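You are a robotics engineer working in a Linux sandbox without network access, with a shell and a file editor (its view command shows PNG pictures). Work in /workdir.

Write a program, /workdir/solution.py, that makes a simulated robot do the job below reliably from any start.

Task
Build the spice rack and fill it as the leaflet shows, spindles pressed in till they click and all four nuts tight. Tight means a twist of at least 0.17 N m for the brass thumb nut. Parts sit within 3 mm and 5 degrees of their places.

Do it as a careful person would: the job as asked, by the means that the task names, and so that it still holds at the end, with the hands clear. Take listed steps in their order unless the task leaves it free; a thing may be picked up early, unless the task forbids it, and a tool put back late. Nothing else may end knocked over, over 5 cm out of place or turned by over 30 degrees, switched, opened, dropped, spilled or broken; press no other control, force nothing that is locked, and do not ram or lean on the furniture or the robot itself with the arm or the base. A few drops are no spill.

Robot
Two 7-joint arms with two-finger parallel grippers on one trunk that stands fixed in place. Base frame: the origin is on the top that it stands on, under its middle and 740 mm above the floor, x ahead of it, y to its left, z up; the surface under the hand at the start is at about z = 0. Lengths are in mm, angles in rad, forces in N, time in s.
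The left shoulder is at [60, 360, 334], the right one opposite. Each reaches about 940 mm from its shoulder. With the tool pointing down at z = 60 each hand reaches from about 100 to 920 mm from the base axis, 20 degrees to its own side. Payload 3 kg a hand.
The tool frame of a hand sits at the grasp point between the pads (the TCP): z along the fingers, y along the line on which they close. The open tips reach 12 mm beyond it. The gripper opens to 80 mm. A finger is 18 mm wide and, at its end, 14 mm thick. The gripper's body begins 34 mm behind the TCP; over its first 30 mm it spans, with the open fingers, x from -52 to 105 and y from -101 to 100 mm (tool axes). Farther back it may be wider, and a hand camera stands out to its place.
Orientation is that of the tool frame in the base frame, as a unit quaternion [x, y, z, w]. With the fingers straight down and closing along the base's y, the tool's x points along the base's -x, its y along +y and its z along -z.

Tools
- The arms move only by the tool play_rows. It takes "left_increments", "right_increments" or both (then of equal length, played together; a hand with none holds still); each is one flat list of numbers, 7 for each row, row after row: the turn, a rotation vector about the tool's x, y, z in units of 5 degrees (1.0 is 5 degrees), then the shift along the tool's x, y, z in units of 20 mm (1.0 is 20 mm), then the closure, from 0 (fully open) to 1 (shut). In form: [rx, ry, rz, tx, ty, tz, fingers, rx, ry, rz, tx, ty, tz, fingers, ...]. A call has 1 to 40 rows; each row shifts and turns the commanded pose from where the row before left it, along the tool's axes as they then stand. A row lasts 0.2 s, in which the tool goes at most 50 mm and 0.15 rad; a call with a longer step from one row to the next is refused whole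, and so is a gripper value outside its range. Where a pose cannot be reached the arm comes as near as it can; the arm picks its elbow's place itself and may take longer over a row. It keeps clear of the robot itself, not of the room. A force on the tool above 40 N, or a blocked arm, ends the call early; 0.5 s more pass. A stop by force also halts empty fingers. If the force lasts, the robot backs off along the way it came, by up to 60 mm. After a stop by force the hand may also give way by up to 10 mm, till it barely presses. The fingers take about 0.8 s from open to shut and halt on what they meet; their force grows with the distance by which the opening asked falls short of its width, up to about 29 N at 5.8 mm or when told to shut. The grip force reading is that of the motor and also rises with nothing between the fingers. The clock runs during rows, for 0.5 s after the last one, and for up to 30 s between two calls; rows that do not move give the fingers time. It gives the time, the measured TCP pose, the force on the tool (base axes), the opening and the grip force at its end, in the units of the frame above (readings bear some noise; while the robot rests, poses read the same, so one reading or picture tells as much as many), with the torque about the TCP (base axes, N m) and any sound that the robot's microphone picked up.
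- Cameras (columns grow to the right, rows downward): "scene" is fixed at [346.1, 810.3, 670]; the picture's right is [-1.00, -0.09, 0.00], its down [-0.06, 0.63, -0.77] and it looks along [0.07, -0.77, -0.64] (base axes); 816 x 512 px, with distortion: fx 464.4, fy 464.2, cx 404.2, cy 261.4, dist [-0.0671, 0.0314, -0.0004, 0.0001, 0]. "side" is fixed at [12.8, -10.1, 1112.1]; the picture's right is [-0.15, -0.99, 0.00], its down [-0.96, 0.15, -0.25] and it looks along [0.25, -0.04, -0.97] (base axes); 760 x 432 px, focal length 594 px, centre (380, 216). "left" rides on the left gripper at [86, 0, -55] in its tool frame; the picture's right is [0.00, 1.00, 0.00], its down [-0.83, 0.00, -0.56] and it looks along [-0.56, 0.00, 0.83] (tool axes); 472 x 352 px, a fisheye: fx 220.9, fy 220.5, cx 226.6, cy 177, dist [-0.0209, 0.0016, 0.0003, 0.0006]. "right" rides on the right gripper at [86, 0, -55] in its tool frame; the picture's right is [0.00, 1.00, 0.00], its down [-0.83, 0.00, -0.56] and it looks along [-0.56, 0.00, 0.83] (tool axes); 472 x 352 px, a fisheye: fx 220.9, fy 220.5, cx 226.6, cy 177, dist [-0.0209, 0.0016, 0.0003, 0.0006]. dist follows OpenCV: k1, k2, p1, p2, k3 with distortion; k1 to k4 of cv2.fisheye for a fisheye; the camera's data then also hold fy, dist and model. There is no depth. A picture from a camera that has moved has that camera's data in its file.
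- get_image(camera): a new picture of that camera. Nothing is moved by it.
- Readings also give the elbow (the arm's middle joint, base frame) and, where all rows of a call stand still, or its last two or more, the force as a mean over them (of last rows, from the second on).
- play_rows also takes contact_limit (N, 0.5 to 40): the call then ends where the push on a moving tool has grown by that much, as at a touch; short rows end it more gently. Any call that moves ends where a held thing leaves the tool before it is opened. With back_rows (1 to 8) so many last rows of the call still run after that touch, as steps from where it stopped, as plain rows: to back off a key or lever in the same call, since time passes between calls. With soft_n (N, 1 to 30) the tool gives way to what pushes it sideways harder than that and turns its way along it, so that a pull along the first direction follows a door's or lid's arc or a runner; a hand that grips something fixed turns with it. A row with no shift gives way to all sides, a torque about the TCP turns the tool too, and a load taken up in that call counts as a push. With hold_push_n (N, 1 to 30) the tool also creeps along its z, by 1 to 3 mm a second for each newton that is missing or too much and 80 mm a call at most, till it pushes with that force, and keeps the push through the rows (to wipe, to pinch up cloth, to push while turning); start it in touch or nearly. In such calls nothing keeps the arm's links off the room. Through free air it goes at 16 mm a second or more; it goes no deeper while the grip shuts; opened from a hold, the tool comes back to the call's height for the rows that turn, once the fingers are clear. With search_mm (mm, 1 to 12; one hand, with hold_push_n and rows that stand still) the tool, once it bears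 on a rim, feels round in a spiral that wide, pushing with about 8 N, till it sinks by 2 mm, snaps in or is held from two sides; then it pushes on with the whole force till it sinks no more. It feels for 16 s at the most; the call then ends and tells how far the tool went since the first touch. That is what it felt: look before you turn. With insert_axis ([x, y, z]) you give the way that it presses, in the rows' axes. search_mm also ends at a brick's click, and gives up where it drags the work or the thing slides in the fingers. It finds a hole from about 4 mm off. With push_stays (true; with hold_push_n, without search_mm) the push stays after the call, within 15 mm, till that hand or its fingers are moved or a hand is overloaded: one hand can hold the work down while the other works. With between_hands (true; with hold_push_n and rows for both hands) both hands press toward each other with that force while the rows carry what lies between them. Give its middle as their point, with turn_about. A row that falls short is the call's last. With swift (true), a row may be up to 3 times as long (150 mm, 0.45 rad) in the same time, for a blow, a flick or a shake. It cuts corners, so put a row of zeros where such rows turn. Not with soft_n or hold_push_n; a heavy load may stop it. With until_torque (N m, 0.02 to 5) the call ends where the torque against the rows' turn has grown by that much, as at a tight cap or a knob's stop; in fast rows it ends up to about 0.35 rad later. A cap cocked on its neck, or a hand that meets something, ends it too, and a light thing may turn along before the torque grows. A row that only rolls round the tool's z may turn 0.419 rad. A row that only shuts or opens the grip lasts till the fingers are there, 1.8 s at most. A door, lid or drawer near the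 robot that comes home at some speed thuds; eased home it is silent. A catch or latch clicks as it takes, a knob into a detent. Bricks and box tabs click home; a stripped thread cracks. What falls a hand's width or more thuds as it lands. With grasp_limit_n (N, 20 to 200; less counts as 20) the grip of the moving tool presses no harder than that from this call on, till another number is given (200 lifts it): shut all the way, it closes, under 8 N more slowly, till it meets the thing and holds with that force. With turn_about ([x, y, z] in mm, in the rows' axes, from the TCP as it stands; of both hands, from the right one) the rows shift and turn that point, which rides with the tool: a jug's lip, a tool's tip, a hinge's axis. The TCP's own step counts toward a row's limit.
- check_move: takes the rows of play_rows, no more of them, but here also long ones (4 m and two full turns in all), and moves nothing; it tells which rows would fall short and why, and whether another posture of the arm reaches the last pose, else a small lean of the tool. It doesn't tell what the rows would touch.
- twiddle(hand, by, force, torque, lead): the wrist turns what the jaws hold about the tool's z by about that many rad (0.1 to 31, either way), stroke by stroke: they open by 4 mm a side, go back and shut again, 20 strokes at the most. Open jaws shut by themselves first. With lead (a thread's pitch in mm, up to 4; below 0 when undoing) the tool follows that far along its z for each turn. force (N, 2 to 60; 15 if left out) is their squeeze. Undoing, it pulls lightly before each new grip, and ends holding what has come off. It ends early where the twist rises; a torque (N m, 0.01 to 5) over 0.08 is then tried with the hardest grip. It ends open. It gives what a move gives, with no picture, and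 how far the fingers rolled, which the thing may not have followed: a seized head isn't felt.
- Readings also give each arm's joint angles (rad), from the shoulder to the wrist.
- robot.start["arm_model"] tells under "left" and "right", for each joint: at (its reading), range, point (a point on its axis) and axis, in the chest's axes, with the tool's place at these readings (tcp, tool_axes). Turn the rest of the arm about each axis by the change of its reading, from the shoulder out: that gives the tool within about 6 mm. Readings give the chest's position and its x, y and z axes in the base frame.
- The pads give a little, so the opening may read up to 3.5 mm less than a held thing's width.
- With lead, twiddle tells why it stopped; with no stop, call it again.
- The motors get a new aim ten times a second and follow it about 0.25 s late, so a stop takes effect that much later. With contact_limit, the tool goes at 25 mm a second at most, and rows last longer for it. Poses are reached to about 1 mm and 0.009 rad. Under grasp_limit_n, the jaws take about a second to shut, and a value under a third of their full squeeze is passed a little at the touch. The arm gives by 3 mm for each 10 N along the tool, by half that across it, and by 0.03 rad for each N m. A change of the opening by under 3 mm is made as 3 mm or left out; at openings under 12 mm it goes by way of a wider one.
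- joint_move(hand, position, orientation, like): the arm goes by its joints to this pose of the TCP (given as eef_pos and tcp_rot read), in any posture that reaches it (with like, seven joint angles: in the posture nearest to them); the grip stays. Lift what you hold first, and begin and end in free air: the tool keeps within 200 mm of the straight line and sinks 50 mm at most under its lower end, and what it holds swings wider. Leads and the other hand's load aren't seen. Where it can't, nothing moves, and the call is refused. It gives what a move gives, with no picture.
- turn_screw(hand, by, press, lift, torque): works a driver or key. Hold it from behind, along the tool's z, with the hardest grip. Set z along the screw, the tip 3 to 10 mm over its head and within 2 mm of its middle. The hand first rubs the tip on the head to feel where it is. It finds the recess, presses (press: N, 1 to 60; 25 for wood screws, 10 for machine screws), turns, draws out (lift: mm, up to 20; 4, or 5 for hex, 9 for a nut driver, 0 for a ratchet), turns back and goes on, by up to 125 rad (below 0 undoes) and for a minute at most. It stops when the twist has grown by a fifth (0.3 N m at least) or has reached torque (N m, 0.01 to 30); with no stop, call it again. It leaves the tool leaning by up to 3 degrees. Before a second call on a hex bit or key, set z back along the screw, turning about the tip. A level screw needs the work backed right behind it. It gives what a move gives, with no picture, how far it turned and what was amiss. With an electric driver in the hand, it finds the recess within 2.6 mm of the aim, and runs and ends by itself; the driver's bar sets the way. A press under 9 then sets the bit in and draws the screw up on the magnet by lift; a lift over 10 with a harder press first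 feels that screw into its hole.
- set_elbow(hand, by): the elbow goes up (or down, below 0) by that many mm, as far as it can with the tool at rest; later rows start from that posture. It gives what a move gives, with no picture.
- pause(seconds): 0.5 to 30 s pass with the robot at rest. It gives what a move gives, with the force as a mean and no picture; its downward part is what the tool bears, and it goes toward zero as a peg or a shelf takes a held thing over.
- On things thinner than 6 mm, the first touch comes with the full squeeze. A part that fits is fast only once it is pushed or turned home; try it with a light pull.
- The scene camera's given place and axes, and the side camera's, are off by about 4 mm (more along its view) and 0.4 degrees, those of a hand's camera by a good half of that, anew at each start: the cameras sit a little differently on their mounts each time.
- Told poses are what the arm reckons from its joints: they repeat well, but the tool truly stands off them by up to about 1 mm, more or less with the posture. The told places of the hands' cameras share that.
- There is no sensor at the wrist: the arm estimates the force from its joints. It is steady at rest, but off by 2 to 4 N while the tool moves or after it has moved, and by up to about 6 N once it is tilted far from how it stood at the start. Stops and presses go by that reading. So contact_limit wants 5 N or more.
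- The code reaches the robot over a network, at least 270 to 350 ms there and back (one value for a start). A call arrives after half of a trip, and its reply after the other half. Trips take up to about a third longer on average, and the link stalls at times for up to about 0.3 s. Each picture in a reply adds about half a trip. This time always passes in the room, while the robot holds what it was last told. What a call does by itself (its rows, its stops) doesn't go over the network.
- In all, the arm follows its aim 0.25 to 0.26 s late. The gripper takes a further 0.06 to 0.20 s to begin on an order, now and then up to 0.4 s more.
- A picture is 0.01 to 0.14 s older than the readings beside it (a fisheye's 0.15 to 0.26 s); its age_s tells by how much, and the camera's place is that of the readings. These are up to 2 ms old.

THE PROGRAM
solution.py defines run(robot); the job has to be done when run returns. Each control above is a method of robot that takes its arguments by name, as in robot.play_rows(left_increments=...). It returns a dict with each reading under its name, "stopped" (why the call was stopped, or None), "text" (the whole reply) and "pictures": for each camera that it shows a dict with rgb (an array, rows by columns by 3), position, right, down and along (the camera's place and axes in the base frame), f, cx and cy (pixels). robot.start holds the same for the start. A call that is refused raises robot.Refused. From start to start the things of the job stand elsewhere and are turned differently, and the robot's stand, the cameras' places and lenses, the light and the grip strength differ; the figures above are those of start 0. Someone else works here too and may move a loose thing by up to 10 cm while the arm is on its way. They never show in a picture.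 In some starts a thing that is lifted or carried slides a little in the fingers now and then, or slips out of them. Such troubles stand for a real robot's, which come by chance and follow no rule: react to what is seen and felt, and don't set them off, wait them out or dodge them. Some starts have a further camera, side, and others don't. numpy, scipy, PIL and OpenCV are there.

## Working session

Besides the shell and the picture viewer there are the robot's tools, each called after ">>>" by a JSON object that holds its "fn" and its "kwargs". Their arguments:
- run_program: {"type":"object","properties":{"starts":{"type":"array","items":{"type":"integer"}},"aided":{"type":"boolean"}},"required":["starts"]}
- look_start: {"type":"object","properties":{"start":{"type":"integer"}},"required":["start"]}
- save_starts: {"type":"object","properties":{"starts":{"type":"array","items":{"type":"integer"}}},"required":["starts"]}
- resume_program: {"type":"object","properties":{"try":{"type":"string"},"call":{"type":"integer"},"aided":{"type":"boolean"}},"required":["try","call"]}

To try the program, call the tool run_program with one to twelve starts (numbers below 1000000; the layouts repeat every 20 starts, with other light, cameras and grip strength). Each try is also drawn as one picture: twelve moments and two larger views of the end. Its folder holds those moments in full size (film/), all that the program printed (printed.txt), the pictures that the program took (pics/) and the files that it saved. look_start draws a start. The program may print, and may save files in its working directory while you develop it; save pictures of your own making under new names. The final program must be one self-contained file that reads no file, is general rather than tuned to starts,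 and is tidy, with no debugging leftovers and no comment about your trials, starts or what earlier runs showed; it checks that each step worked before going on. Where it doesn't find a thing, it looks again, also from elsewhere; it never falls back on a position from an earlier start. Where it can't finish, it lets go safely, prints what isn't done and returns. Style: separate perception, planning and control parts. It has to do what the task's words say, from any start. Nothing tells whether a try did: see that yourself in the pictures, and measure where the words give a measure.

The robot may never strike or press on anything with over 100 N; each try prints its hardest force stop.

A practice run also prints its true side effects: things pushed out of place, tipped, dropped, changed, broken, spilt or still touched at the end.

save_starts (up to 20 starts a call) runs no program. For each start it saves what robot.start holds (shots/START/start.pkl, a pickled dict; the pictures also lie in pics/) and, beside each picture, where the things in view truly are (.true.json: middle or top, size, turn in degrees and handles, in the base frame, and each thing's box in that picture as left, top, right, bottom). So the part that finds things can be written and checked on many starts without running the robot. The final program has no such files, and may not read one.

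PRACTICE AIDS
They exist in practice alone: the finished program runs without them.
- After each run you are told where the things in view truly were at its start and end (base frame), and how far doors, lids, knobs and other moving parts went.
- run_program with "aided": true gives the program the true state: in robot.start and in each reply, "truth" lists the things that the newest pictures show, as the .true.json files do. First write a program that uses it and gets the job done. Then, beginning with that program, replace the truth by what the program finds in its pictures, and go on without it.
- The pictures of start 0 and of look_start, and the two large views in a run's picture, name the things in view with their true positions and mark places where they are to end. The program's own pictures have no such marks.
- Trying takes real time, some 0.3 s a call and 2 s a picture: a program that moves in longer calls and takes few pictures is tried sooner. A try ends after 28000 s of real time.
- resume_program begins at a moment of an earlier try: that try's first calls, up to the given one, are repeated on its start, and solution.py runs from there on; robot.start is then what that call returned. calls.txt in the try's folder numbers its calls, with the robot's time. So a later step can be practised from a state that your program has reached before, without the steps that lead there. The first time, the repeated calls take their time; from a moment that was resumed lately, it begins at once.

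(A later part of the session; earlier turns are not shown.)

>>> {"fn": "run_program", "kwargs": {"starts": [1,2,3,4,5,6,7,8,9,10,11,12], "aided": true}}

```text
start 1: the program ran to its end; ended at 74 s after 44 calls; force stops 0; side effects: none; picture: runs/006_start1/film.png
truly, at the start (base frame, mm): rack shelf board middle [236.0, -206.0, 45.0], turned -90.0 degrees; end board middle [97.0, -175.0, 25.0], turned -1.0 degrees; end board middle [365.0, -592.0, 25.0], turned -43.0 degrees; bored rail middle [179.0, 85.0, 5.0], turned 11.0 degrees; grooved rail middle [294.0, 257.0, 5.0], turned -17.0 degrees; back board middle [257.0, -465.0, 46.0], turned 18.0 degrees; paprika jar middle [257.0, -568.0, 46.0], turned 47.0 degrees; turmeric jar middle [336.0, -113.0, 46.0], turned -57.0 degrees; oregano jar middle [-21.0, -488.0, 46.0], turned -52.0 degrees; pepper jar middle [352.0, -251.0, 46.0], turned -14.0 degrees; gallery spindle middle [194.0, -436.0, 40.0], turned -72.0 degrees; gallery spindle middle [242.0, -420.0, 40.0], turned -72.0 degrees; gallery spindle middle [289.0, -404.0, 40.0], turned -72.0 degrees; brass thumb nut middle [135.0, -96.0, 9.0], turned -52.0 degrees; brass thumb nut middle [345.0, -48.0, 9.0], turned 26.0 degrees; brass thumb nut middle [134.0, -48.0, 9.0], turned -106.0 degrees
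truly, at the end (base frame, mm): rack shelf board middle [236.0, -206.0, 45.0], turned -90.0 degrees; end board middle [97.0, -175.0, 25.0], turned -1.0 degrees; end board middle [365.0, -592.0, 25.0], turned -43.0 degrees; bored rail middle [179.0, 85.0, 5.0], turned 11.0 degrees; grooved rail middle [294.0, 257.0, 5.0], turned -17.0 degrees; back board middle [257.0, -465.0, 46.0], turned 18.0 degrees; paprika jar middle [257.0, -568.0, 46.0], turned 47.0 degrees; turmeric jar middle [336.0, -113.0, 46.0], turned -57.0 degrees; oregano jar middle [-21.0, -488.0, 46.0], turned -52.0 degrees; pepper jar middle [352.0, -251.0, 46.0], turned -14.0 degrees; gallery spindle middle [194.0, -436.0, 40.0], turned -72.0 degrees; gallery spindle middle [242.0, -420.0, 40.0], turned -72.0 degrees; gallery spindle middle [289.0, -404.0, 40.0], turned -72.0 degrees; brass thumb nut middle [135.0, -96.0, 9.0], turned -52.0 degrees; brass thumb nut middle [345.0, -48.0, 9.0], turned 26.0 degrees; brass thumb nut middle [134.0, -48.0, 9.0], turned -106.0 degrees
real time 34, cpu 1

start 2: the program crashed; ended at 0 s after 1 calls; force stops 0; side effects: none; picture: runs/006_start2/film.png
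truly, at the start (base frame, mm): rack shelf board middle [186.0, 98.0, 45.0], turned -180.0 degrees; end board middle [214.0, -2.0, 25.0], turned 59.0 degrees; end board middle [173.0, -273.0, 25.0], turned 63.0 degrees; bored rail middle [409.0, 372.0, 5.0], turned 5.0 degrees; grooved rail middle [262.0, 425.0, 5.0], turned -2.0 degrees; back board middle [434.0, -198.0, 46.0], turned -3.0 degrees; paprika jar middle [321.0, -406.0, 46.0], turned 77.0 degrees; turmeric jar middle [409.0, 93.0, 46.0], turned 24.0 degrees; oregano jar middle [104.0, -123.0, 46.0], turned -143.0 degrees; pepper jar middle [379.0, -11.0, 46.0], turned 8.0 degrees; gallery spindle middle [386.0, -148.0, 40.0], turned -93.0 degrees; gallery spindle middle [436.0, -150.0, 40.0], turned -93.0 degrees; gallery spindle middle [486.0, -153.0, 40.0], turned -93.0 degrees; brass thumb nut middle [193.0, 365.0, 9.0], turned 172.0 degrees; brass thumb nut middle [347.0, 492.0, 9.0], turned 9.0 degrees; brass thumb nut middle [386.0, 315.0, 9.0], turned -89.0 degrees
truly, at the end (base frame, mm): rack shelf board middle [186.0, 98.0, 45.0], turned -180.0 degrees; end board middle [214.0, -2.0, 25.0], turned 59.0 degrees; end board middle [173.0, -273.0, 25.0], turned 63.0 degrees; bored rail middle [409.0, 372.0, 5.0], turned 5.0 degrees; grooved rail middle [262.0, 425.0, 5.0], turned -2.0 degrees; back board middle [434.0, -198.0, 46.0], turned -3.0 degrees; paprika jar middle [321.0, -406.0, 46.0], turned 77.0 degrees; turmeric jar middle [409.0, 93.0, 46.0], turned 24.0 degrees; oregano jar middle [104.0, -123.0, 46.0], turned -143.0 degrees; pepper jar middle [379.0, -11.0, 46.0], turned 8.0 degrees; gallery spindle middle [386.0, -148.0, 40.0], turned -93.0 degrees; gallery spindle middle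 [436.0, -150.0, 40.0], turned -93.0 degrees; gallery spindle middle [486.0, -153.0, 40.0], turned -93.0 degrees; brass thumb nut middle [193.0, 365.0, 9.0], turned 172.0 degrees; brass thumb nut middle [347.0, 492.0, 9.0], turned 9.0 degrees; brass thumb nut middle [386.0, 315.0, 9.0], turned -89.0 degrees
  [1] REFUSED play_rows -0.0012499999999999734 is not a number from 0 to 1
real time 0, cpu 1
Traceback (most recent call last):
  File "solution.py", line 495, in call
    reply = getattr(self.robot, control)(**arguments)
  File "solution.py", line 592, in f
    try: r = getattr(s._r, name)(**k)
             ~~~~~~~~~~~~~~~~~~~^^^^^
Refused: -0.0012499999999999734 is not a number from 0 to 1

During handling of the above exception, another exception occurred:

Traceback (most recent call last):
  File "solution.py", line 610, in run
    try: _run(log)
         ~~~~^^^^^
  File "solution.py", line 565, in run
    a.line(shift(z=420-a.tool[2,3])@a.tool,45)
    ~~~~~~^^^^^^^^^^^^^^^^^^^^^^^^^^^^^^^^^^^^
  File "solution.py", line 525, in line
    return self.play([pose(start[:3, 3] + s * (goal[:3, 3] - start[:3, 3]), (start @ turn(*s * spin))[:3, :3])
           ~~~~~~~~~^^^^^^^^^^^^^^^^^^^^^^^^^^^^^^^^^^^^^^^^^^^^^^^^^^^^^^^^^^^^^^^^^^^^^^^^^^^^^^^^^^^^^^^^^^
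  File "solution.py", line 510, in play
    reply = self.call('play_rows', **{f'{self.name}_increments': [float(v) for v in rows]}, **options)
  File "solution.py", line 497, in call
    raise Setback(f'{control} was refused: {refusal}')
<run_path>.Setback: play_rows was refused: -0.0012499999999999734 is not a number from 0 to 1

start 3: the program crashed; ended at 1 s after 1 calls; force stops 0; side effects: none; picture: runs/006_start3/film.png
truly, at the start (base frame, mm): rack shelf board middle [365.0, -299.0, 45.0], turned 172.0 degrees; end board middle [428.0, -149.0, 25.0], turned 153.0 degrees; end board middle [216.0, -172.0, 25.0], turned 70.0 degrees; bored rail middle [282.0, 204.0, 5.0], turned 1.0 degrees; grooved rail middle [335.0, 351.0, 5.0], turned 36.0 degrees; back board middle [257.0, -522.0, 46.0], turned -12.0 degrees; paprika jar middle [234.0, -676.0, 46.0], turned -51.0 degrees; turmeric jar middle [415.0, 47.0, 46.0], turned -130.0 degrees; oregano jar middle [511.0, -554.0, 46.0], turned 21.0 degrees; pepper jar middle [60.0, -222.0, 46.0], turned -139.0 degrees; gallery spindle middle [218.0, -465.0, 40.0], turned -102.0 degrees; gallery spindle middle [267.0, -475.0, 40.0], turned -102.0 degrees; gallery spindle middle [316.0, -485.0, 40.0], turned -102.0 degrees; brass thumb nut middle [445.0, -51.0, 9.0], turned 140.0 degrees; brass thumb nut middle [332.0, -39.0, 9.0], turned 120.0 degrees; brass thumb nut middle [179.0, 35.0, 9.0], turned -169.0 degrees
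truly, at the end (base frame, mm): rack shelf board middle [365.0, -299.0, 45.0], turned 172.0 degrees; end board middle [428.0, -149.0, 25.0], turned 153.0 degrees; end board middle [216.0, -172.0, 25.0], turned 70.0 degrees; bored rail middle [282.0, 204.0, 5.0], turned 1.0 degrees; grooved rail middle [335.0, 351.0, 5.0], turned 36.0 degrees; back board middle [257.0, -522.0, 46.0], turned -12.0 degrees; paprika jar middle [234.0, -676.0, 46.0], turned -51.0 degrees; turmeric jar middle [415.0, 47.0, 46.0], turned -130.0 degrees; oregano jar middle [511.0, -554.0, 46.0], turned 21.0 degrees; pepper jar middle [60.0, -222.0, 46.0], turned -139.0 degrees; gallery spindle middle [218.0, -465.0, 40.0], turned -102.0 degrees; gallery spindle middle [267.0, -475.0, 40.0], turned -102.0 degrees; gallery spindle middle [316.0, -485.0, 40.0], turned -102.0 degrees; brass thumb nut middle [445.0, -51.0, 9.0], turned 140.0 degrees; brass thumb nut middle [332.0, -39.0, 9.0], turned 120.0 degrees; brass thumb nut middle [179.0, 35.0, 9.0], turned -169.0 degrees
  [1] REFUSED play_rows -0.0012499999999999734 is not a number from 0 to 1
real time 0, cpu 1
Traceback (most recent call last):
  File "solution.py", line 495, in call
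    reply = getattr(self.robot, control)(**arguments)
  File "solution.py", line 592, in f
    try: r = getattr(s._r, name)(**k)
             ~~~~~~~~~~~~~~~~~~~^^^^^
Refused: -0.0012499999999999734 is not a number from 0 to 1

During handling of the above exception, another exception occurred:

Traceback (most recent call last):
  File "solution.py", line 610, in run
    try: _run(log)
         ~~~~^^^^^
  File "solution.py", line 565, in run
    a.line(shift(z=420-a.tool[2,3])@a.tool,45)
    ~~~~~~^^^^^^^^^^^^^^^^^^^^^^^^^^^^^^^^^^^^
  File "solution.py", line 525, in line
    return self.play([pose(start[:3, 3] + s * (goal[:3, 3] - start[:3, 3]), (start @ turn(*s * spin))[:3, :3])
           ~~~~~~~~~^^^^^^^^^^^^^^^^^^^^^^^^^^^^^^^^^^^^^^^^^^^^^^^^^^^^^^^^^^^^^^^^^^^^^^^^^^^^^^^^^^^^^^^^^^
  File "solution.py", line 510, in play
    reply = self.call('play_rows', **{f'{self.name}_increments': [float(v) for v in rows]}, **options)
  File "solution.py", line 497, in call
    raise Setback(f'{control} was refused: {refusal}')
<run_path>.Setback: play_rows was refused: -0.0012499999999999734 is not a number from 0 to 1

start 4: the program ran to its end; ended at 95 s after 55 calls; force stops 0; side effects: none; picture: runs/006_start4/film.png
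truly, at the start (base frame, mm): rack shelf board middle [304.0, -96.0, 45.0], turned -97.0 degrees; end board middle [509.0, 217.0, 25.0], turned 92.0 degrees; end board middle [485.0, 57.0, 25.0], turned 1.0 degrees; bored rail middle [386.0, 352.0, 5.0], turned 86.0 degrees; grooved rail middle [190.0, 126.0, 5.0], turned -83.0 degrees; back board middle [337.0, -347.0, 46.0], turned -14.0 degrees; paprika jar middle [404.0, -457.0, 46.0], turned 158.0 degrees; turmeric jar middle [474.0, 335.0, 46.0], turned 47.0 degrees; oregano jar middle [120.0, -505.0, 46.0], turned -172.0 degrees; pepper jar middle [143.0, -231.0, 46.0], turned -143.0 degrees; gallery spindle middle [300.0, -289.0, 40.0], turned -104.0 degrees; gallery spindle middle [349.0, -301.0, 40.0], turned -104.0 degrees; gallery spindle middle [397.0, -312.0, 40.0], turned -104.0 degrees; brass thumb nut middle [435.0, 139.0, 9.0], turned 143.0 degrees; brass thumb nut middle [330.0, 133.0, 9.0], turned 73.0 degrees; brass thumb nut middle [110.0, 164.0, 9.0], turned -152.0 degrees
truly, at the end (base frame, mm): rack shelf board middle [304.0, -96.0, 45.0], turned -97.0 degrees; end board middle [509.0, 217.0, 25.0], turned 92.0 degrees; end board middle [485.0, 57.0, 25.0], turned 1.0 degrees; bored rail middle [386.0, 352.0, 5.0], turned 86.0 degrees; grooved rail middle [190.0, 126.0, 5.0], turned -83.0 degrees; back board middle [337.0, -347.0, 46.0], turned -14.0 degrees; paprika jar middle [404.0, -457.0, 46.0], turned 158.0 degrees; turmeric jar middle [474.0, 335.0, 46.0], turned 47.0 degrees; oregano jar middle [120.0, -505.0, 46.0], turned -172.0 degrees; pepper jar middle [143.0, -231.0, 46.0], turned -143.0 degrees; gallery spindle middle [300.0, -289.0, 40.0], turned -104.0 degrees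; gallery spindle middle [349.0, -301.0, 40.0], turned -104.0 degrees; gallery spindle middle [397.0, -312.0, 40.0], turned -104.0 degrees; brass thumb nut middle [435.0, 139.0, 9.0], turned 143.0 degrees; brass thumb nut middle [330.0, 133.0, 9.0], turned 73.0 degrees; brass thumb nut middle [110.0, 164.0, 9.0], turned -152.0 degrees
real time 44, cpu 2

start 5: the program ran to its end; ended at 92 s after 53 calls; force stops 0; side effects: none; picture: runs/006_start5/film.png
truly, at the start (base frame, mm): rack shelf board middle [304.0, -175.0, 45.0], turned 91.0 degrees; end board middle [219.0, 65.0, 25.0], turned -4.0 degrees; end board middle [211.0, -658.0, 25.0], turned 65.0 degrees; bored rail middle [169.0, 200.0, 5.0], turned 2.0 degrees; grooved rail middle [463.0, 222.0, 5.0], turned -10.0 degrees; back board middle [365.0, -500.0, 46.0], turned 16.0 degrees; paprika jar middle [435.0, -293.0, 46.0], turned 48.0 degrees; turmeric jar middle [454.0, 82.0, 46.0], turned -27.0 degrees; oregano jar middle [196.0, -395.0, 46.0], turned -108.0 degrees; pepper jar middle [483.0, -92.0, 46.0], turned 116.0 degrees; gallery spindle middle [304.0, -467.0, 40.0], turned -74.0 degrees; gallery spindle middle [352.0, -454.0, 40.0], turned -74.0 degrees; gallery spindle middle [400.0, -440.0, 40.0], turned -74.0 degrees; brass thumb nut middle [326.0, 96.0, 9.0], turned 74.0 degrees; brass thumb nut middle [368.0, 42.0, 9.0], turned 121.0 degrees; brass thumb nut middle [64.0, 112.0, 9.0], turned 78.0 degrees
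truly, at the end (base frame, mm): rack shelf board middle [304.0, -175.0, 45.0], turned 91.0 degrees; end board middle [219.0, 65.0, 25.0], turned -4.0 degrees; end board middle [211.0, -658.0, 25.0], turned 65.0 degrees; bored rail middle [169.0, 200.0, 5.0], turned 2.0 degrees; grooved rail middle [463.0, 222.0, 5.0], turned -10.0 degrees; back board middle [365.0, -500.0, 46.0], turned 16.0 degrees; paprika jar middle [435.0, -293.0, 46.0], turned 48.0 degrees; turmeric jar middle [454.0, 82.0, 46.0], turned -27.0 degrees; oregano jar middle [196.0, -395.0, 46.0], turned -108.0 degrees; pepper jar middle [483.0, -92.0, 46.0], turned 116.0 degrees; gallery spindle middle [304.0, -467.0, 40.0], turned -74.0 degrees; gallery spindle middle [352.0, -454.0, 40.0], turned -74.0 degrees; gallery spindle middle [400.0, -440.0, 40.0], turned -74.0 degrees; brass thumb nut middle [326.0, 96.0, 9.0], turned 74.0 degrees; brass thumb nut middle [368.0, 42.0, 9.0], turned 121.0 degrees; brass thumb nut middle [64.0, 112.0, 9.0], turned 78.0 degrees
real time 42, cpu 2

start 6: the program ran to its end; ended at 99 s after 55 calls; force stops 0; side effects: none; picture: runs/006_start6/film.png
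truly, at the start (base frame, mm): rack shelf board middle [351.0, 147.0, 45.0], turned 98.0 degrees; end board middle [202.0, 270.0, 25.0], turned 106.0 degrees; end board middle [112.0, 61.0, 25.0], turned -44.0 degrees; bored rail middle [305.0, 568.0, 5.0], turned 4.0 degrees; grooved rail middle [95.0, 490.0, 5.0], turned 178.0 degrees; back board middle [406.0, -136.0, 46.0], turned 22.0 degrees; paprika jar middle [156.0, -236.0, 46.0], turned -146.0 degrees; turmeric jar middle [440.0, 425.0, 46.0], turned 176.0 degrees; oregano jar middle [478.0, -257.0, 46.0], turned -76.0 degrees; pepper jar middle [70.0, -135.0, 46.0], turned -69.0 degrees; gallery spindle middle [342.0, -109.0, 40.0], turned -68.0 degrees; gallery spindle middle [389.0, -91.0, 40.0], turned -68.0 degrees; gallery spindle middle [435.0, -73.0, 40.0], turned -68.0 degrees; brass thumb nut middle [160.0, 416.0, 9.0], turned 154.0 degrees; brass thumb nut middle [136.0, 546.0, 9.0], turned -29.0 degrees; brass thumb nut middle [452.0, 236.0, 9.0], turned -140.0 degrees
truly, at the end (base frame, mm): rack shelf board middle [351.0, 147.0, 45.0], turned 98.0 degrees; end board middle [202.0, 270.0, 25.0], turned 106.0 degrees; end board middle [112.0, 61.0, 25.0], turned -44.0 degrees; bored rail middle [305.0, 568.0, 5.0], turned 4.0 degrees; grooved rail middle [95.0, 490.0, 5.0], turned 178.0 degrees; back board middle [406.0, -136.0, 46.0], turned 22.0 degrees; paprika jar middle [156.0, -236.0, 46.0], turned -146.0 degrees; turmeric jar middle [440.0, 425.0, 46.0], turned 176.0 degrees; oregano jar middle [478.0, -257.0, 46.0], turned -76.0 degrees; pepper jar middle [70.0, -135.0, 46.0], turned -69.0 degrees; gallery spindle middle [342.0, -109.0, 40.0], turned -68.0 degrees; gallery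 spindle middle [389.0, -91.0, 40.0], turned -68.0 degrees; gallery spindle middle [435.0, -73.0, 40.0], turned -68.0 degrees; brass thumb nut middle [160.0, 416.0, 9.0], turned 154.0 degrees; brass thumb nut middle [136.0, 546.0, 9.0], turned -29.0 degrees; brass thumb nut middle [452.0, 236.0, 9.0], turned -140.0 degrees
real time 45, cpu 2

start 7: the program ran to its end; ended at 91 s after 50 calls; force stops 0; side effects: none; picture: runs/006_start7/film.png
truly, at the start (base frame, mm): rack shelf board middle [269.0, 144.0, 45.0], turned -92.0 degrees; end board middle [380.0, 255.0, 25.0], turned -144.0 degrees; end board middle [98.0, 85.0, 25.0], turned -44.0 degrees; bored rail middle [526.0, 432.0, 5.0], turned 16.0 degrees; grooved rail middle [334.0, 575.0, 5.0], turned 170.0 degrees; back board middle [414.0, -118.0, 46.0], turned 30.0 degrees; paprika jar middle [318.0, -274.0, 46.0], turned 84.0 degrees; turmeric jar middle [521.0, 327.0, 46.0], turned 127.0 degrees; oregano jar middle [509.0, -246.0, 46.0], turned 140.0 degrees; pepper jar middle [215.0, -160.0, 46.0], turned 116.0 degrees; gallery spindle middle [347.0, -101.0, 40.0], turned -60.0 degrees; gallery spindle middle [390.0, -76.0, 40.0], turned -60.0 degrees; gallery spindle middle [434.0, -51.0, 40.0], turned -60.0 degrees; brass thumb nut middle [172.0, 240.0, 9.0], turned -52.0 degrees; brass thumb nut middle [321.0, 427.0, 9.0], turned 14.0 degrees; brass thumb nut middle [381.0, 107.0, 9.0], turned 127.0 degrees
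truly, at the end (base frame, mm): rack shelf board middle [269.0, 144.0, 45.0], turned -92.0 degrees; end board middle [380.0, 255.0, 25.0], turned -144.0 degrees; end board middle [98.0, 85.0, 25.0], turned -44.0 degrees; bored rail middle [526.0, 432.0, 5.0], turned 16.0 degrees; grooved rail middle [334.0, 575.0, 5.0], turned 170.0 degrees; back board middle [414.0, -118.0, 46.0], turned 30.0 degrees; paprika jar middle [318.0, -274.0, 46.0], turned 84.0 degrees; turmeric jar middle [521.0, 327.0, 46.0], turned 127.0 degrees; oregano jar middle [509.0, -246.0, 46.0], turned 140.0 degrees; pepper jar middle [215.0, -160.0, 46.0], turned 116.0 degrees; gallery spindle middle [347.0, -101.0, 40.0], turned -60.0 degrees; gallery spindle middle [390.0, -76.0, 40.0], turned -60.0 degrees; gallery spindle middle [434.0, -51.0, 40.0], turned -60.0 degrees; brass thumb nut middle [172.0, 240.0, 9.0], turned -52.0 degrees; brass thumb nut middle [321.0, 427.0, 9.0], turned 14.0 degrees; brass thumb nut middle [381.0, 107.0, 9.0], turned 127.0 degrees
real time 40, cpu 2

start 8: the program ran to its end; ended at 95 s after 54 calls; force stops 0; side effects: none; picture: runs/006_start8/film.png
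truly, at the start (base frame, mm): rack shelf board middle [307.0, -143.0, 45.0], turned -97.0 degrees; end board middle [177.0, -103.0, 25.0], turned 133.0 degrees; end board middle [247.0, -399.0, 25.0], turned 165.0 degrees; bored rail middle [268.0, 168.0, 5.0], turned 2.0 degrees; grooved rail middle [310.0, 317.0, 5.0], turned 172.0 degrees; back board middle [428.0, -478.0, 46.0], turned 12.0 degrees; paprika jar middle [102.0, -617.0, 46.0], turned 56.0 degrees; turmeric jar middle [437.0, -91.0, 46.0], turned 157.0 degrees; oregano jar middle [185.0, -528.0, 46.0], turned 84.0 degrees; pepper jar middle [348.0, -350.0, 46.0], turned 70.0 degrees; gallery spindle middle [369.0, -441.0, 40.0], turned -78.0 degrees; gallery spindle middle [418.0, -431.0, 40.0], turned -78.0 degrees; gallery spindle middle [467.0, -420.0, 40.0], turned -78.0 degrees; brass thumb nut middle [315.0, 58.0, 9.0], turned 28.0 degrees; brass thumb nut middle [359.0, 104.0, 9.0], turned 11.0 degrees; brass thumb nut middle [259.0, 89.0, 9.0], turned 72.0 degrees
truly, at the end (base frame, mm): rack shelf board middle [307.0, -143.0, 45.0], turned -97.0 degrees; end board middle [177.0, -103.0, 25.0], turned 133.0 degrees; end board middle [247.0, -399.0, 25.0], turned 165.0 degrees; bored rail middle [268.0, 168.0, 5.0], turned 2.0 degrees; grooved rail middle [310.0, 317.0, 5.0], turned 172.0 degrees; back board middle [428.0, -478.0, 46.0], turned 12.0 degrees; paprika jar middle [102.0, -617.0, 46.0], turned 56.0 degrees; turmeric jar middle [437.0, -91.0, 46.0], turned 157.0 degrees; oregano jar middle [185.0, -528.0, 46.0], turned 84.0 degrees; pepper jar middle [348.0, -350.0, 46.0], turned 70.0 degrees; gallery spindle middle [369.0, -441.0, 40.0], turned -78.0 degrees; gallery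 spindle middle [418.0, -431.0, 40.0], turned -78.0 degrees; gallery spindle middle [467.0, -420.0, 40.0], turned -78.0 degrees; brass thumb nut middle [315.0, 58.0, 9.0], turned 28.0 degrees; brass thumb nut middle [359.0, 104.0, 9.0], turned 11.0 degrees; brass thumb nut middle [259.0, 89.0, 9.0], turned 72.0 degrees
real time 40, cpu 2

start 9: the program ran to its end; ended at 75 s after 43 calls; force stops 0; side effects: none; picture: runs/006_start9/film.png
truly, at the start (base frame, mm): rack shelf board middle [279.0, -217.0, 45.0], turned -84.0 degrees; end board middle [420.0, -272.0, 25.0], turned -71.0 degrees; end board middle [407.0, -405.0, 25.0], turned 160.0 degrees; bored rail middle [291.0, 142.0, 5.0], turned -12.0 degrees; grooved rail middle [410.0, 270.0, 5.0], turned 174.0 degrees; back board middle [297.0, -568.0, 46.0], turned -10.0 degrees; paprika jar middle [122.0, -681.0, 46.0], turned -152.0 degrees; turmeric jar middle [221.0, -16.0, 46.0], turned -37.0 degrees; oregano jar middle [91.0, -507.0, 46.0], turned 34.0 degrees; pepper jar middle [289.0, -430.0, 46.0], turned 149.0 degrees; gallery spindle middle [256.0, -512.0, 40.0], turned -100.0 degrees; gallery spindle middle [306.0, -521.0, 40.0], turned -100.0 degrees; gallery spindle middle [355.0, -530.0, 40.0], turned -100.0 degrees; brass thumb nut middle [145.0, -123.0, 9.0], turned 28.0 degrees; brass thumb nut middle [509.0, -7.0, 9.0], turned 35.0 degrees; brass thumb nut middle [55.0, 98.0, 9.0], turned -72.0 degrees
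truly, at the end (base frame, mm): rack shelf board middle [279.0, -217.0, 45.0], turned -84.0 degrees; end board middle [420.0, -272.0, 25.0], turned -71.0 degrees; end board middle [407.0, -405.0, 25.0], turned 160.0 degrees; bored rail middle [291.0, 142.0, 5.0], turned -12.0 degrees; grooved rail middle [410.0, 270.0, 5.0], turned 174.0 degrees; back board middle [297.0, -568.0, 46.0], turned -10.0 degrees; paprika jar middle [122.0, -681.0, 46.0], turned -152.0 degrees; turmeric jar middle [221.0, -16.0, 46.0], turned -37.0 degrees; oregano jar middle [91.0, -507.0, 46.0], turned 34.0 degrees; pepper jar middle [289.0, -430.0, 46.0], turned 149.0 degrees; gallery spindle middle [256.0, -512.0, 40.0], turned -100.0 degrees; gallery spindle middle [306.0, -521.0, 40.0], turned -100.0 degrees; gallery spindle middle [355.0, -530.0, 40.0], turned -100.0 degrees; brass thumb nut middle [145.0, -123.0, 9.0], turned 28.0 degrees; brass thumb nut middle [509.0, -7.0, 9.0], turned 35.0 degrees; brass thumb nut middle [55.0, 98.0, 9.0], turned -72.0 degrees
real time 33, cpu 2

start 10: the program crashed; ended at 0 s after 1 calls; force stops 0; side effects: none; picture: runs/006_start10/film.png
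truly, at the start (base frame, mm): rack shelf board middle [244.0, -202.0, 45.0], turned 169.0 degrees; end board middle [339.0, -61.0, 25.0], turned -95.0 degrees; end board middle [401.0, -347.0, 25.0], turned 92.0 degrees; bored rail middle [492.0, 29.0, 5.0], turned -92.0 degrees; grooved rail middle [394.0, 120.0, 5.0], turned 81.0 degrees; back board middle [407.0, -490.0, 46.0], turned 0.0 degrees; paprika jar middle [344.0, -657.0, 46.0], turned 137.0 degrees; turmeric jar middle [361.0, 336.0, 46.0], turned -4.0 degrees; oregano jar middle [198.0, -406.0, 46.0], turned 152.0 degrees; pepper jar middle [184.0, -547.0, 46.0], turned 105.0 degrees; gallery spindle middle [358.0, -442.0, 40.0], turned -90.0 degrees; gallery spindle middle [408.0, -442.0, 40.0], turned -90.0 degrees; gallery spindle middle [458.0, -443.0, 40.0], turned -90.0 degrees; brass thumb nut middle [162.0, -7.0, 9.0], turned 60.0 degrees; brass thumb nut middle [219.0, 1.0, 9.0], turned -15.0 degrees; brass thumb nut middle [220.0, 90.0, 9.0], turned -18.0 degrees
truly, at the end (base frame, mm): rack shelf board middle [244.0, -202.0, 45.0], turned 169.0 degrees; end board middle [339.0, -61.0, 25.0], turned -95.0 degrees; end board middle [401.0, -347.0, 25.0], turned 92.0 degrees; bored rail middle [492.0, 29.0, 5.0], turned -92.0 degrees; grooved rail middle [394.0, 120.0, 5.0], turned 81.0 degrees; back board middle [407.0, -490.0, 46.0], turned 0.0 degrees; paprika jar middle [344.0, -657.0, 46.0], turned 137.0 degrees; turmeric jar middle [361.0, 336.0, 46.0], turned -4.0 degrees; oregano jar middle [198.0, -406.0, 46.0], turned 152.0 degrees; pepper jar middle [184.0, -547.0, 46.0], turned 105.0 degrees; gallery spindle middle [358.0, -442.0, 40.0], turned -90.0 degrees; gallery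 spindle middle [408.0, -442.0, 40.0], turned -90.0 degrees; gallery spindle middle [458.0, -443.0, 40.0], turned -90.0 degrees; brass thumb nut middle [162.0, -7.0, 9.0], turned 60.0 degrees; brass thumb nut middle [219.0, 1.0, 9.0], turned -15.0 degrees; brass thumb nut middle [220.0, 90.0, 9.0], turned -18.0 degrees
  [1] REFUSED play_rows -0.0012499999999999734 is not a number from 0 to 1
real time 0, cpu 1
Traceback (most recent call last):
  File "solution.py", line 495, in call
    reply = getattr(self.robot, control)(**arguments)
  File "solution.py", line 592, in f
    try: r = getattr(s._r, name)(**k)
             ~~~~~~~~~~~~~~~~~~~^^^^^
Refused: -0.0012499999999999734 is not a number from 0 to 1

During handling of the above exception, another exception occurred:

Traceback (most recent call last):
  File "solution.py", line 610, in run
    try: _run(log)
         ~~~~^^^^^
  File "solution.py", line 565, in run
    a.line(shift(z=420-a.tool[2,3])@a.tool,45)
    ~~~~~~^^^^^^^^^^^^^^^^^^^^^^^^^^^^^^^^^^^^
  File "solution.py", line 525, in line
    return self.play([pose(start[:3, 3] + s * (goal[:3, 3] - start[:3, 3]), (start @ turn(*s * spin))[:3, :3])
           ~~~~~~~~~^^^^^^^^^^^^^^^^^^^^^^^^^^^^^^^^^^^^^^^^^^^^^^^^^^^^^^^^^^^^^^^^^^^^^^^^^^^^^^^^^^^^^^^^^^
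  File "solution.py", line 510, in play
    reply = self.call('play_rows', **{f'{self.name}_increments': [float(v) for v in rows]}, **options)
  File "solution.py", line 497, in call
    raise Setback(f'{control} was refused: {refusal}')
<run_path>.Setback: play_rows was refused: -0.0012499999999999734 is not a number from 0 to 1

start 11: the program crashed; ended at 1 s after 1 calls; force stops 0; side effects: none; picture: runs/006_start11/film.png
truly, at the start (base frame, mm): rack shelf board middle [187.0, 107.0, 45.0], turned -6.0 degrees; end board middle [226.0, 303.0, 25.0], turned 103.0 degrees; end board middle [374.0, -78.0, 25.0], turned 112.0 degrees; bored rail middle [475.0, 397.0, 5.0], turned 3.0 degrees; grooved rail middle [345.0, 503.0, 5.0], turned -23.0 degrees; back board middle [358.0, -224.0, 46.0], turned -12.0 degrees; paprika jar middle [221.0, -19.0, 46.0], turned 47.0 degrees; turmeric jar middle [327.0, 298.0, 46.0], turned -154.0 degrees; oregano jar middle [193.0, -337.0, 46.0], turned -147.0 degrees; pepper jar middle [197.0, -218.0, 46.0], turned -155.0 degrees; gallery spindle middle [319.0, -167.0, 40.0], turned -102.0 degrees; gallery spindle middle [368.0, -177.0, 40.0], turned -102.0 degrees; gallery spindle middle [417.0, -187.0, 40.0], turned -102.0 degrees; brass thumb nut middle [194.0, 364.0, 9.0], turned -47.0 degrees; brass thumb nut middle [522.0, 456.0, 9.0], turned -61.0 degrees; brass thumb nut middle [281.0, 377.0, 9.0], turned 173.0 degrees
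truly, at the end (base frame, mm): rack shelf board middle [187.0, 107.0, 45.0], turned -6.0 degrees; end board middle [226.0, 303.0, 25.0], turned 103.0 degrees; end board middle [374.0, -78.0, 25.0], turned 112.0 degrees; bored rail middle [475.0, 397.0, 5.0], turned 3.0 degrees; grooved rail middle [345.0, 503.0, 5.0], turned -23.0 degrees; back board middle [358.0, -224.0, 46.0], turned -12.0 degrees; paprika jar middle [221.0, -19.0, 46.0], turned 47.0 degrees; turmeric jar middle [327.0, 298.0, 46.0], turned -154.0 degrees; oregano jar middle [193.0, -337.0, 46.0], turned -147.0 degrees; pepper jar middle [197.0, -218.0, 46.0], turned -155.0 degrees; gallery spindle middle [319.0, -167.0, 40.0], turned -102.0 degrees; gallery spindle middle [368.0, -177.0, 40.0], turned -102.0 degrees; gallery spindle middle [417.0, -187.0, 40.0], turned -102.0 degrees; brass thumb nut middle [194.0, 364.0, 9.0], turned -47.0 degrees; brass thumb nut middle [522.0, 456.0, 9.0], turned -61.0 degrees; brass thumb nut middle [281.0, 377.0, 9.0], turned 173.0 degrees
  [1] REFUSED play_rows -0.0012499999999999734 is not a number from 0 to 1
real time 0, cpu 1
Traceback (most recent call last):
  File "solution.py", line 495, in call
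    reply = getattr(self.robot, control)(**arguments)
  File "solution.py", line 592, in f
    try: r = getattr(s._r, name)(**k)
             ~~~~~~~~~~~~~~~~~~~^^^^^
Refused: -0.0012499999999999734 is not a number from 0 to 1

During handling of the above exception, another exception occurred:

Traceback (most recent call last):
  File "solution.py", line 610, in run
    try: _run(log)
         ~~~~^^^^^
  File "solution.py", line 565, in run
    a.line(shift(z=420-a.tool[2,3])@a.tool,45)
    ~~~~~~^^^^^^^^^^^^^^^^^^^^^^^^^^^^^^^^^^^^
  File "solution.py", line 525, in line
    return self.play([pose(start[:3, 3] + s * (goal[:3, 3] - start[:3, 3]), (start @ turn(*s * spin))[:3, :3])
           ~~~~~~~~~^^^^^^^^^^^^^^^^^^^^^^^^^^^^^^^^^^^^^^^^^^^^^^^^^^^^^^^^^^^^^^^^^^^^^^^^^^^^^^^^^^^^^^^^^^
  File "solution.py", line 510, in play
    reply = self.call('play_rows', **{f'{self.name}_increments': [float(v) for v in rows]}, **options)
  File "solution.py", line 497, in call
    raise Setback(f'{control} was refused: {refusal}')
<run_path>.Setback: play_rows was refused: -0.0012499999999999734 is not a number from 0 to 1

start 12: the program ran to its end; ended at 104 s after 57 calls; force stops 0; side effects: none; picture: runs/006_start12/film.png
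truly, at the start (base frame, mm): rack shelf board middle [288.0, 40.0, 45.0], turned -90.0 degrees; end board middle [285.0, 238.0, 25.0], turned -117.0 degrees; end board middle [420.0, -11.0, 25.0], turned -97.0 degrees; bored rail middle [340.0, 399.0, 5.0], turned -2.0 degrees; grooved rail middle [337.0, 510.0, 5.0], turned -17.0 degrees; back board middle [379.0, -265.0, 46.0], turned 33.0 degrees; paprika jar middle [211.0, -249.0, 46.0], turned -89.0 degrees; turmeric jar middle [121.0, 91.0, 46.0], turned -156.0 degrees; oregano jar middle [193.0, -418.0, 46.0], turned -134.0 degrees; pepper jar middle [433.0, 103.0, 46.0], turned -3.0 degrees; gallery spindle middle [311.0, -252.0, 40.0], turned -57.0 degrees; gallery spindle middle [353.0, -225.0, 40.0], turned -57.0 degrees; gallery spindle middle [395.0, -197.0, 40.0], turned -57.0 degrees; brass thumb nut middle [395.0, 180.0, 9.0], turned -48.0 degrees; brass thumb nut middle [78.0, 229.0, 9.0], turned -154.0 degrees; brass thumb nut middle [281.0, 344.0, 9.0], turned 15.0 degrees
truly, at the end (base frame, mm): rack shelf board middle [288.0, 40.0, 45.0], turned -90.0 degrees; end board middle [285.0, 238.0, 25.0], turned -117.0 degrees; end board middle [420.0, -11.0, 25.0], turned -97.0 degrees; bored rail middle [340.0, 399.0, 5.0], turned -2.0 degrees; grooved rail middle [337.0, 510.0, 5.0], turned -17.0 degrees; back board middle [379.0, -265.0, 46.0], turned 33.0 degrees; paprika jar middle [211.0, -249.0, 46.0], turned -89.0 degrees; turmeric jar middle [121.0, 91.0, 46.0], turned -156.0 degrees; oregano jar middle [193.0, -418.0, 46.0], turned -134.0 degrees; pepper jar middle [433.0, 103.0, 46.0], turned -3.0 degrees; gallery spindle middle [311.0, -252.0, 40.0], turned -57.0 degrees; gallery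 spindle middle [353.0, -225.0, 40.0], turned -57.0 degrees; gallery spindle middle [395.0, -197.0, 40.0], turned -57.0 degrees; brass thumb nut middle [395.0, 180.0, 9.0], turned -48.0 degrees; brass thumb nut middle [78.0, 229.0, 9.0], turned -154.0 degrees; brass thumb nut middle [281.0, 344.0, 9.0], turned 15.0 degrees
real time 46, cpu 2
```

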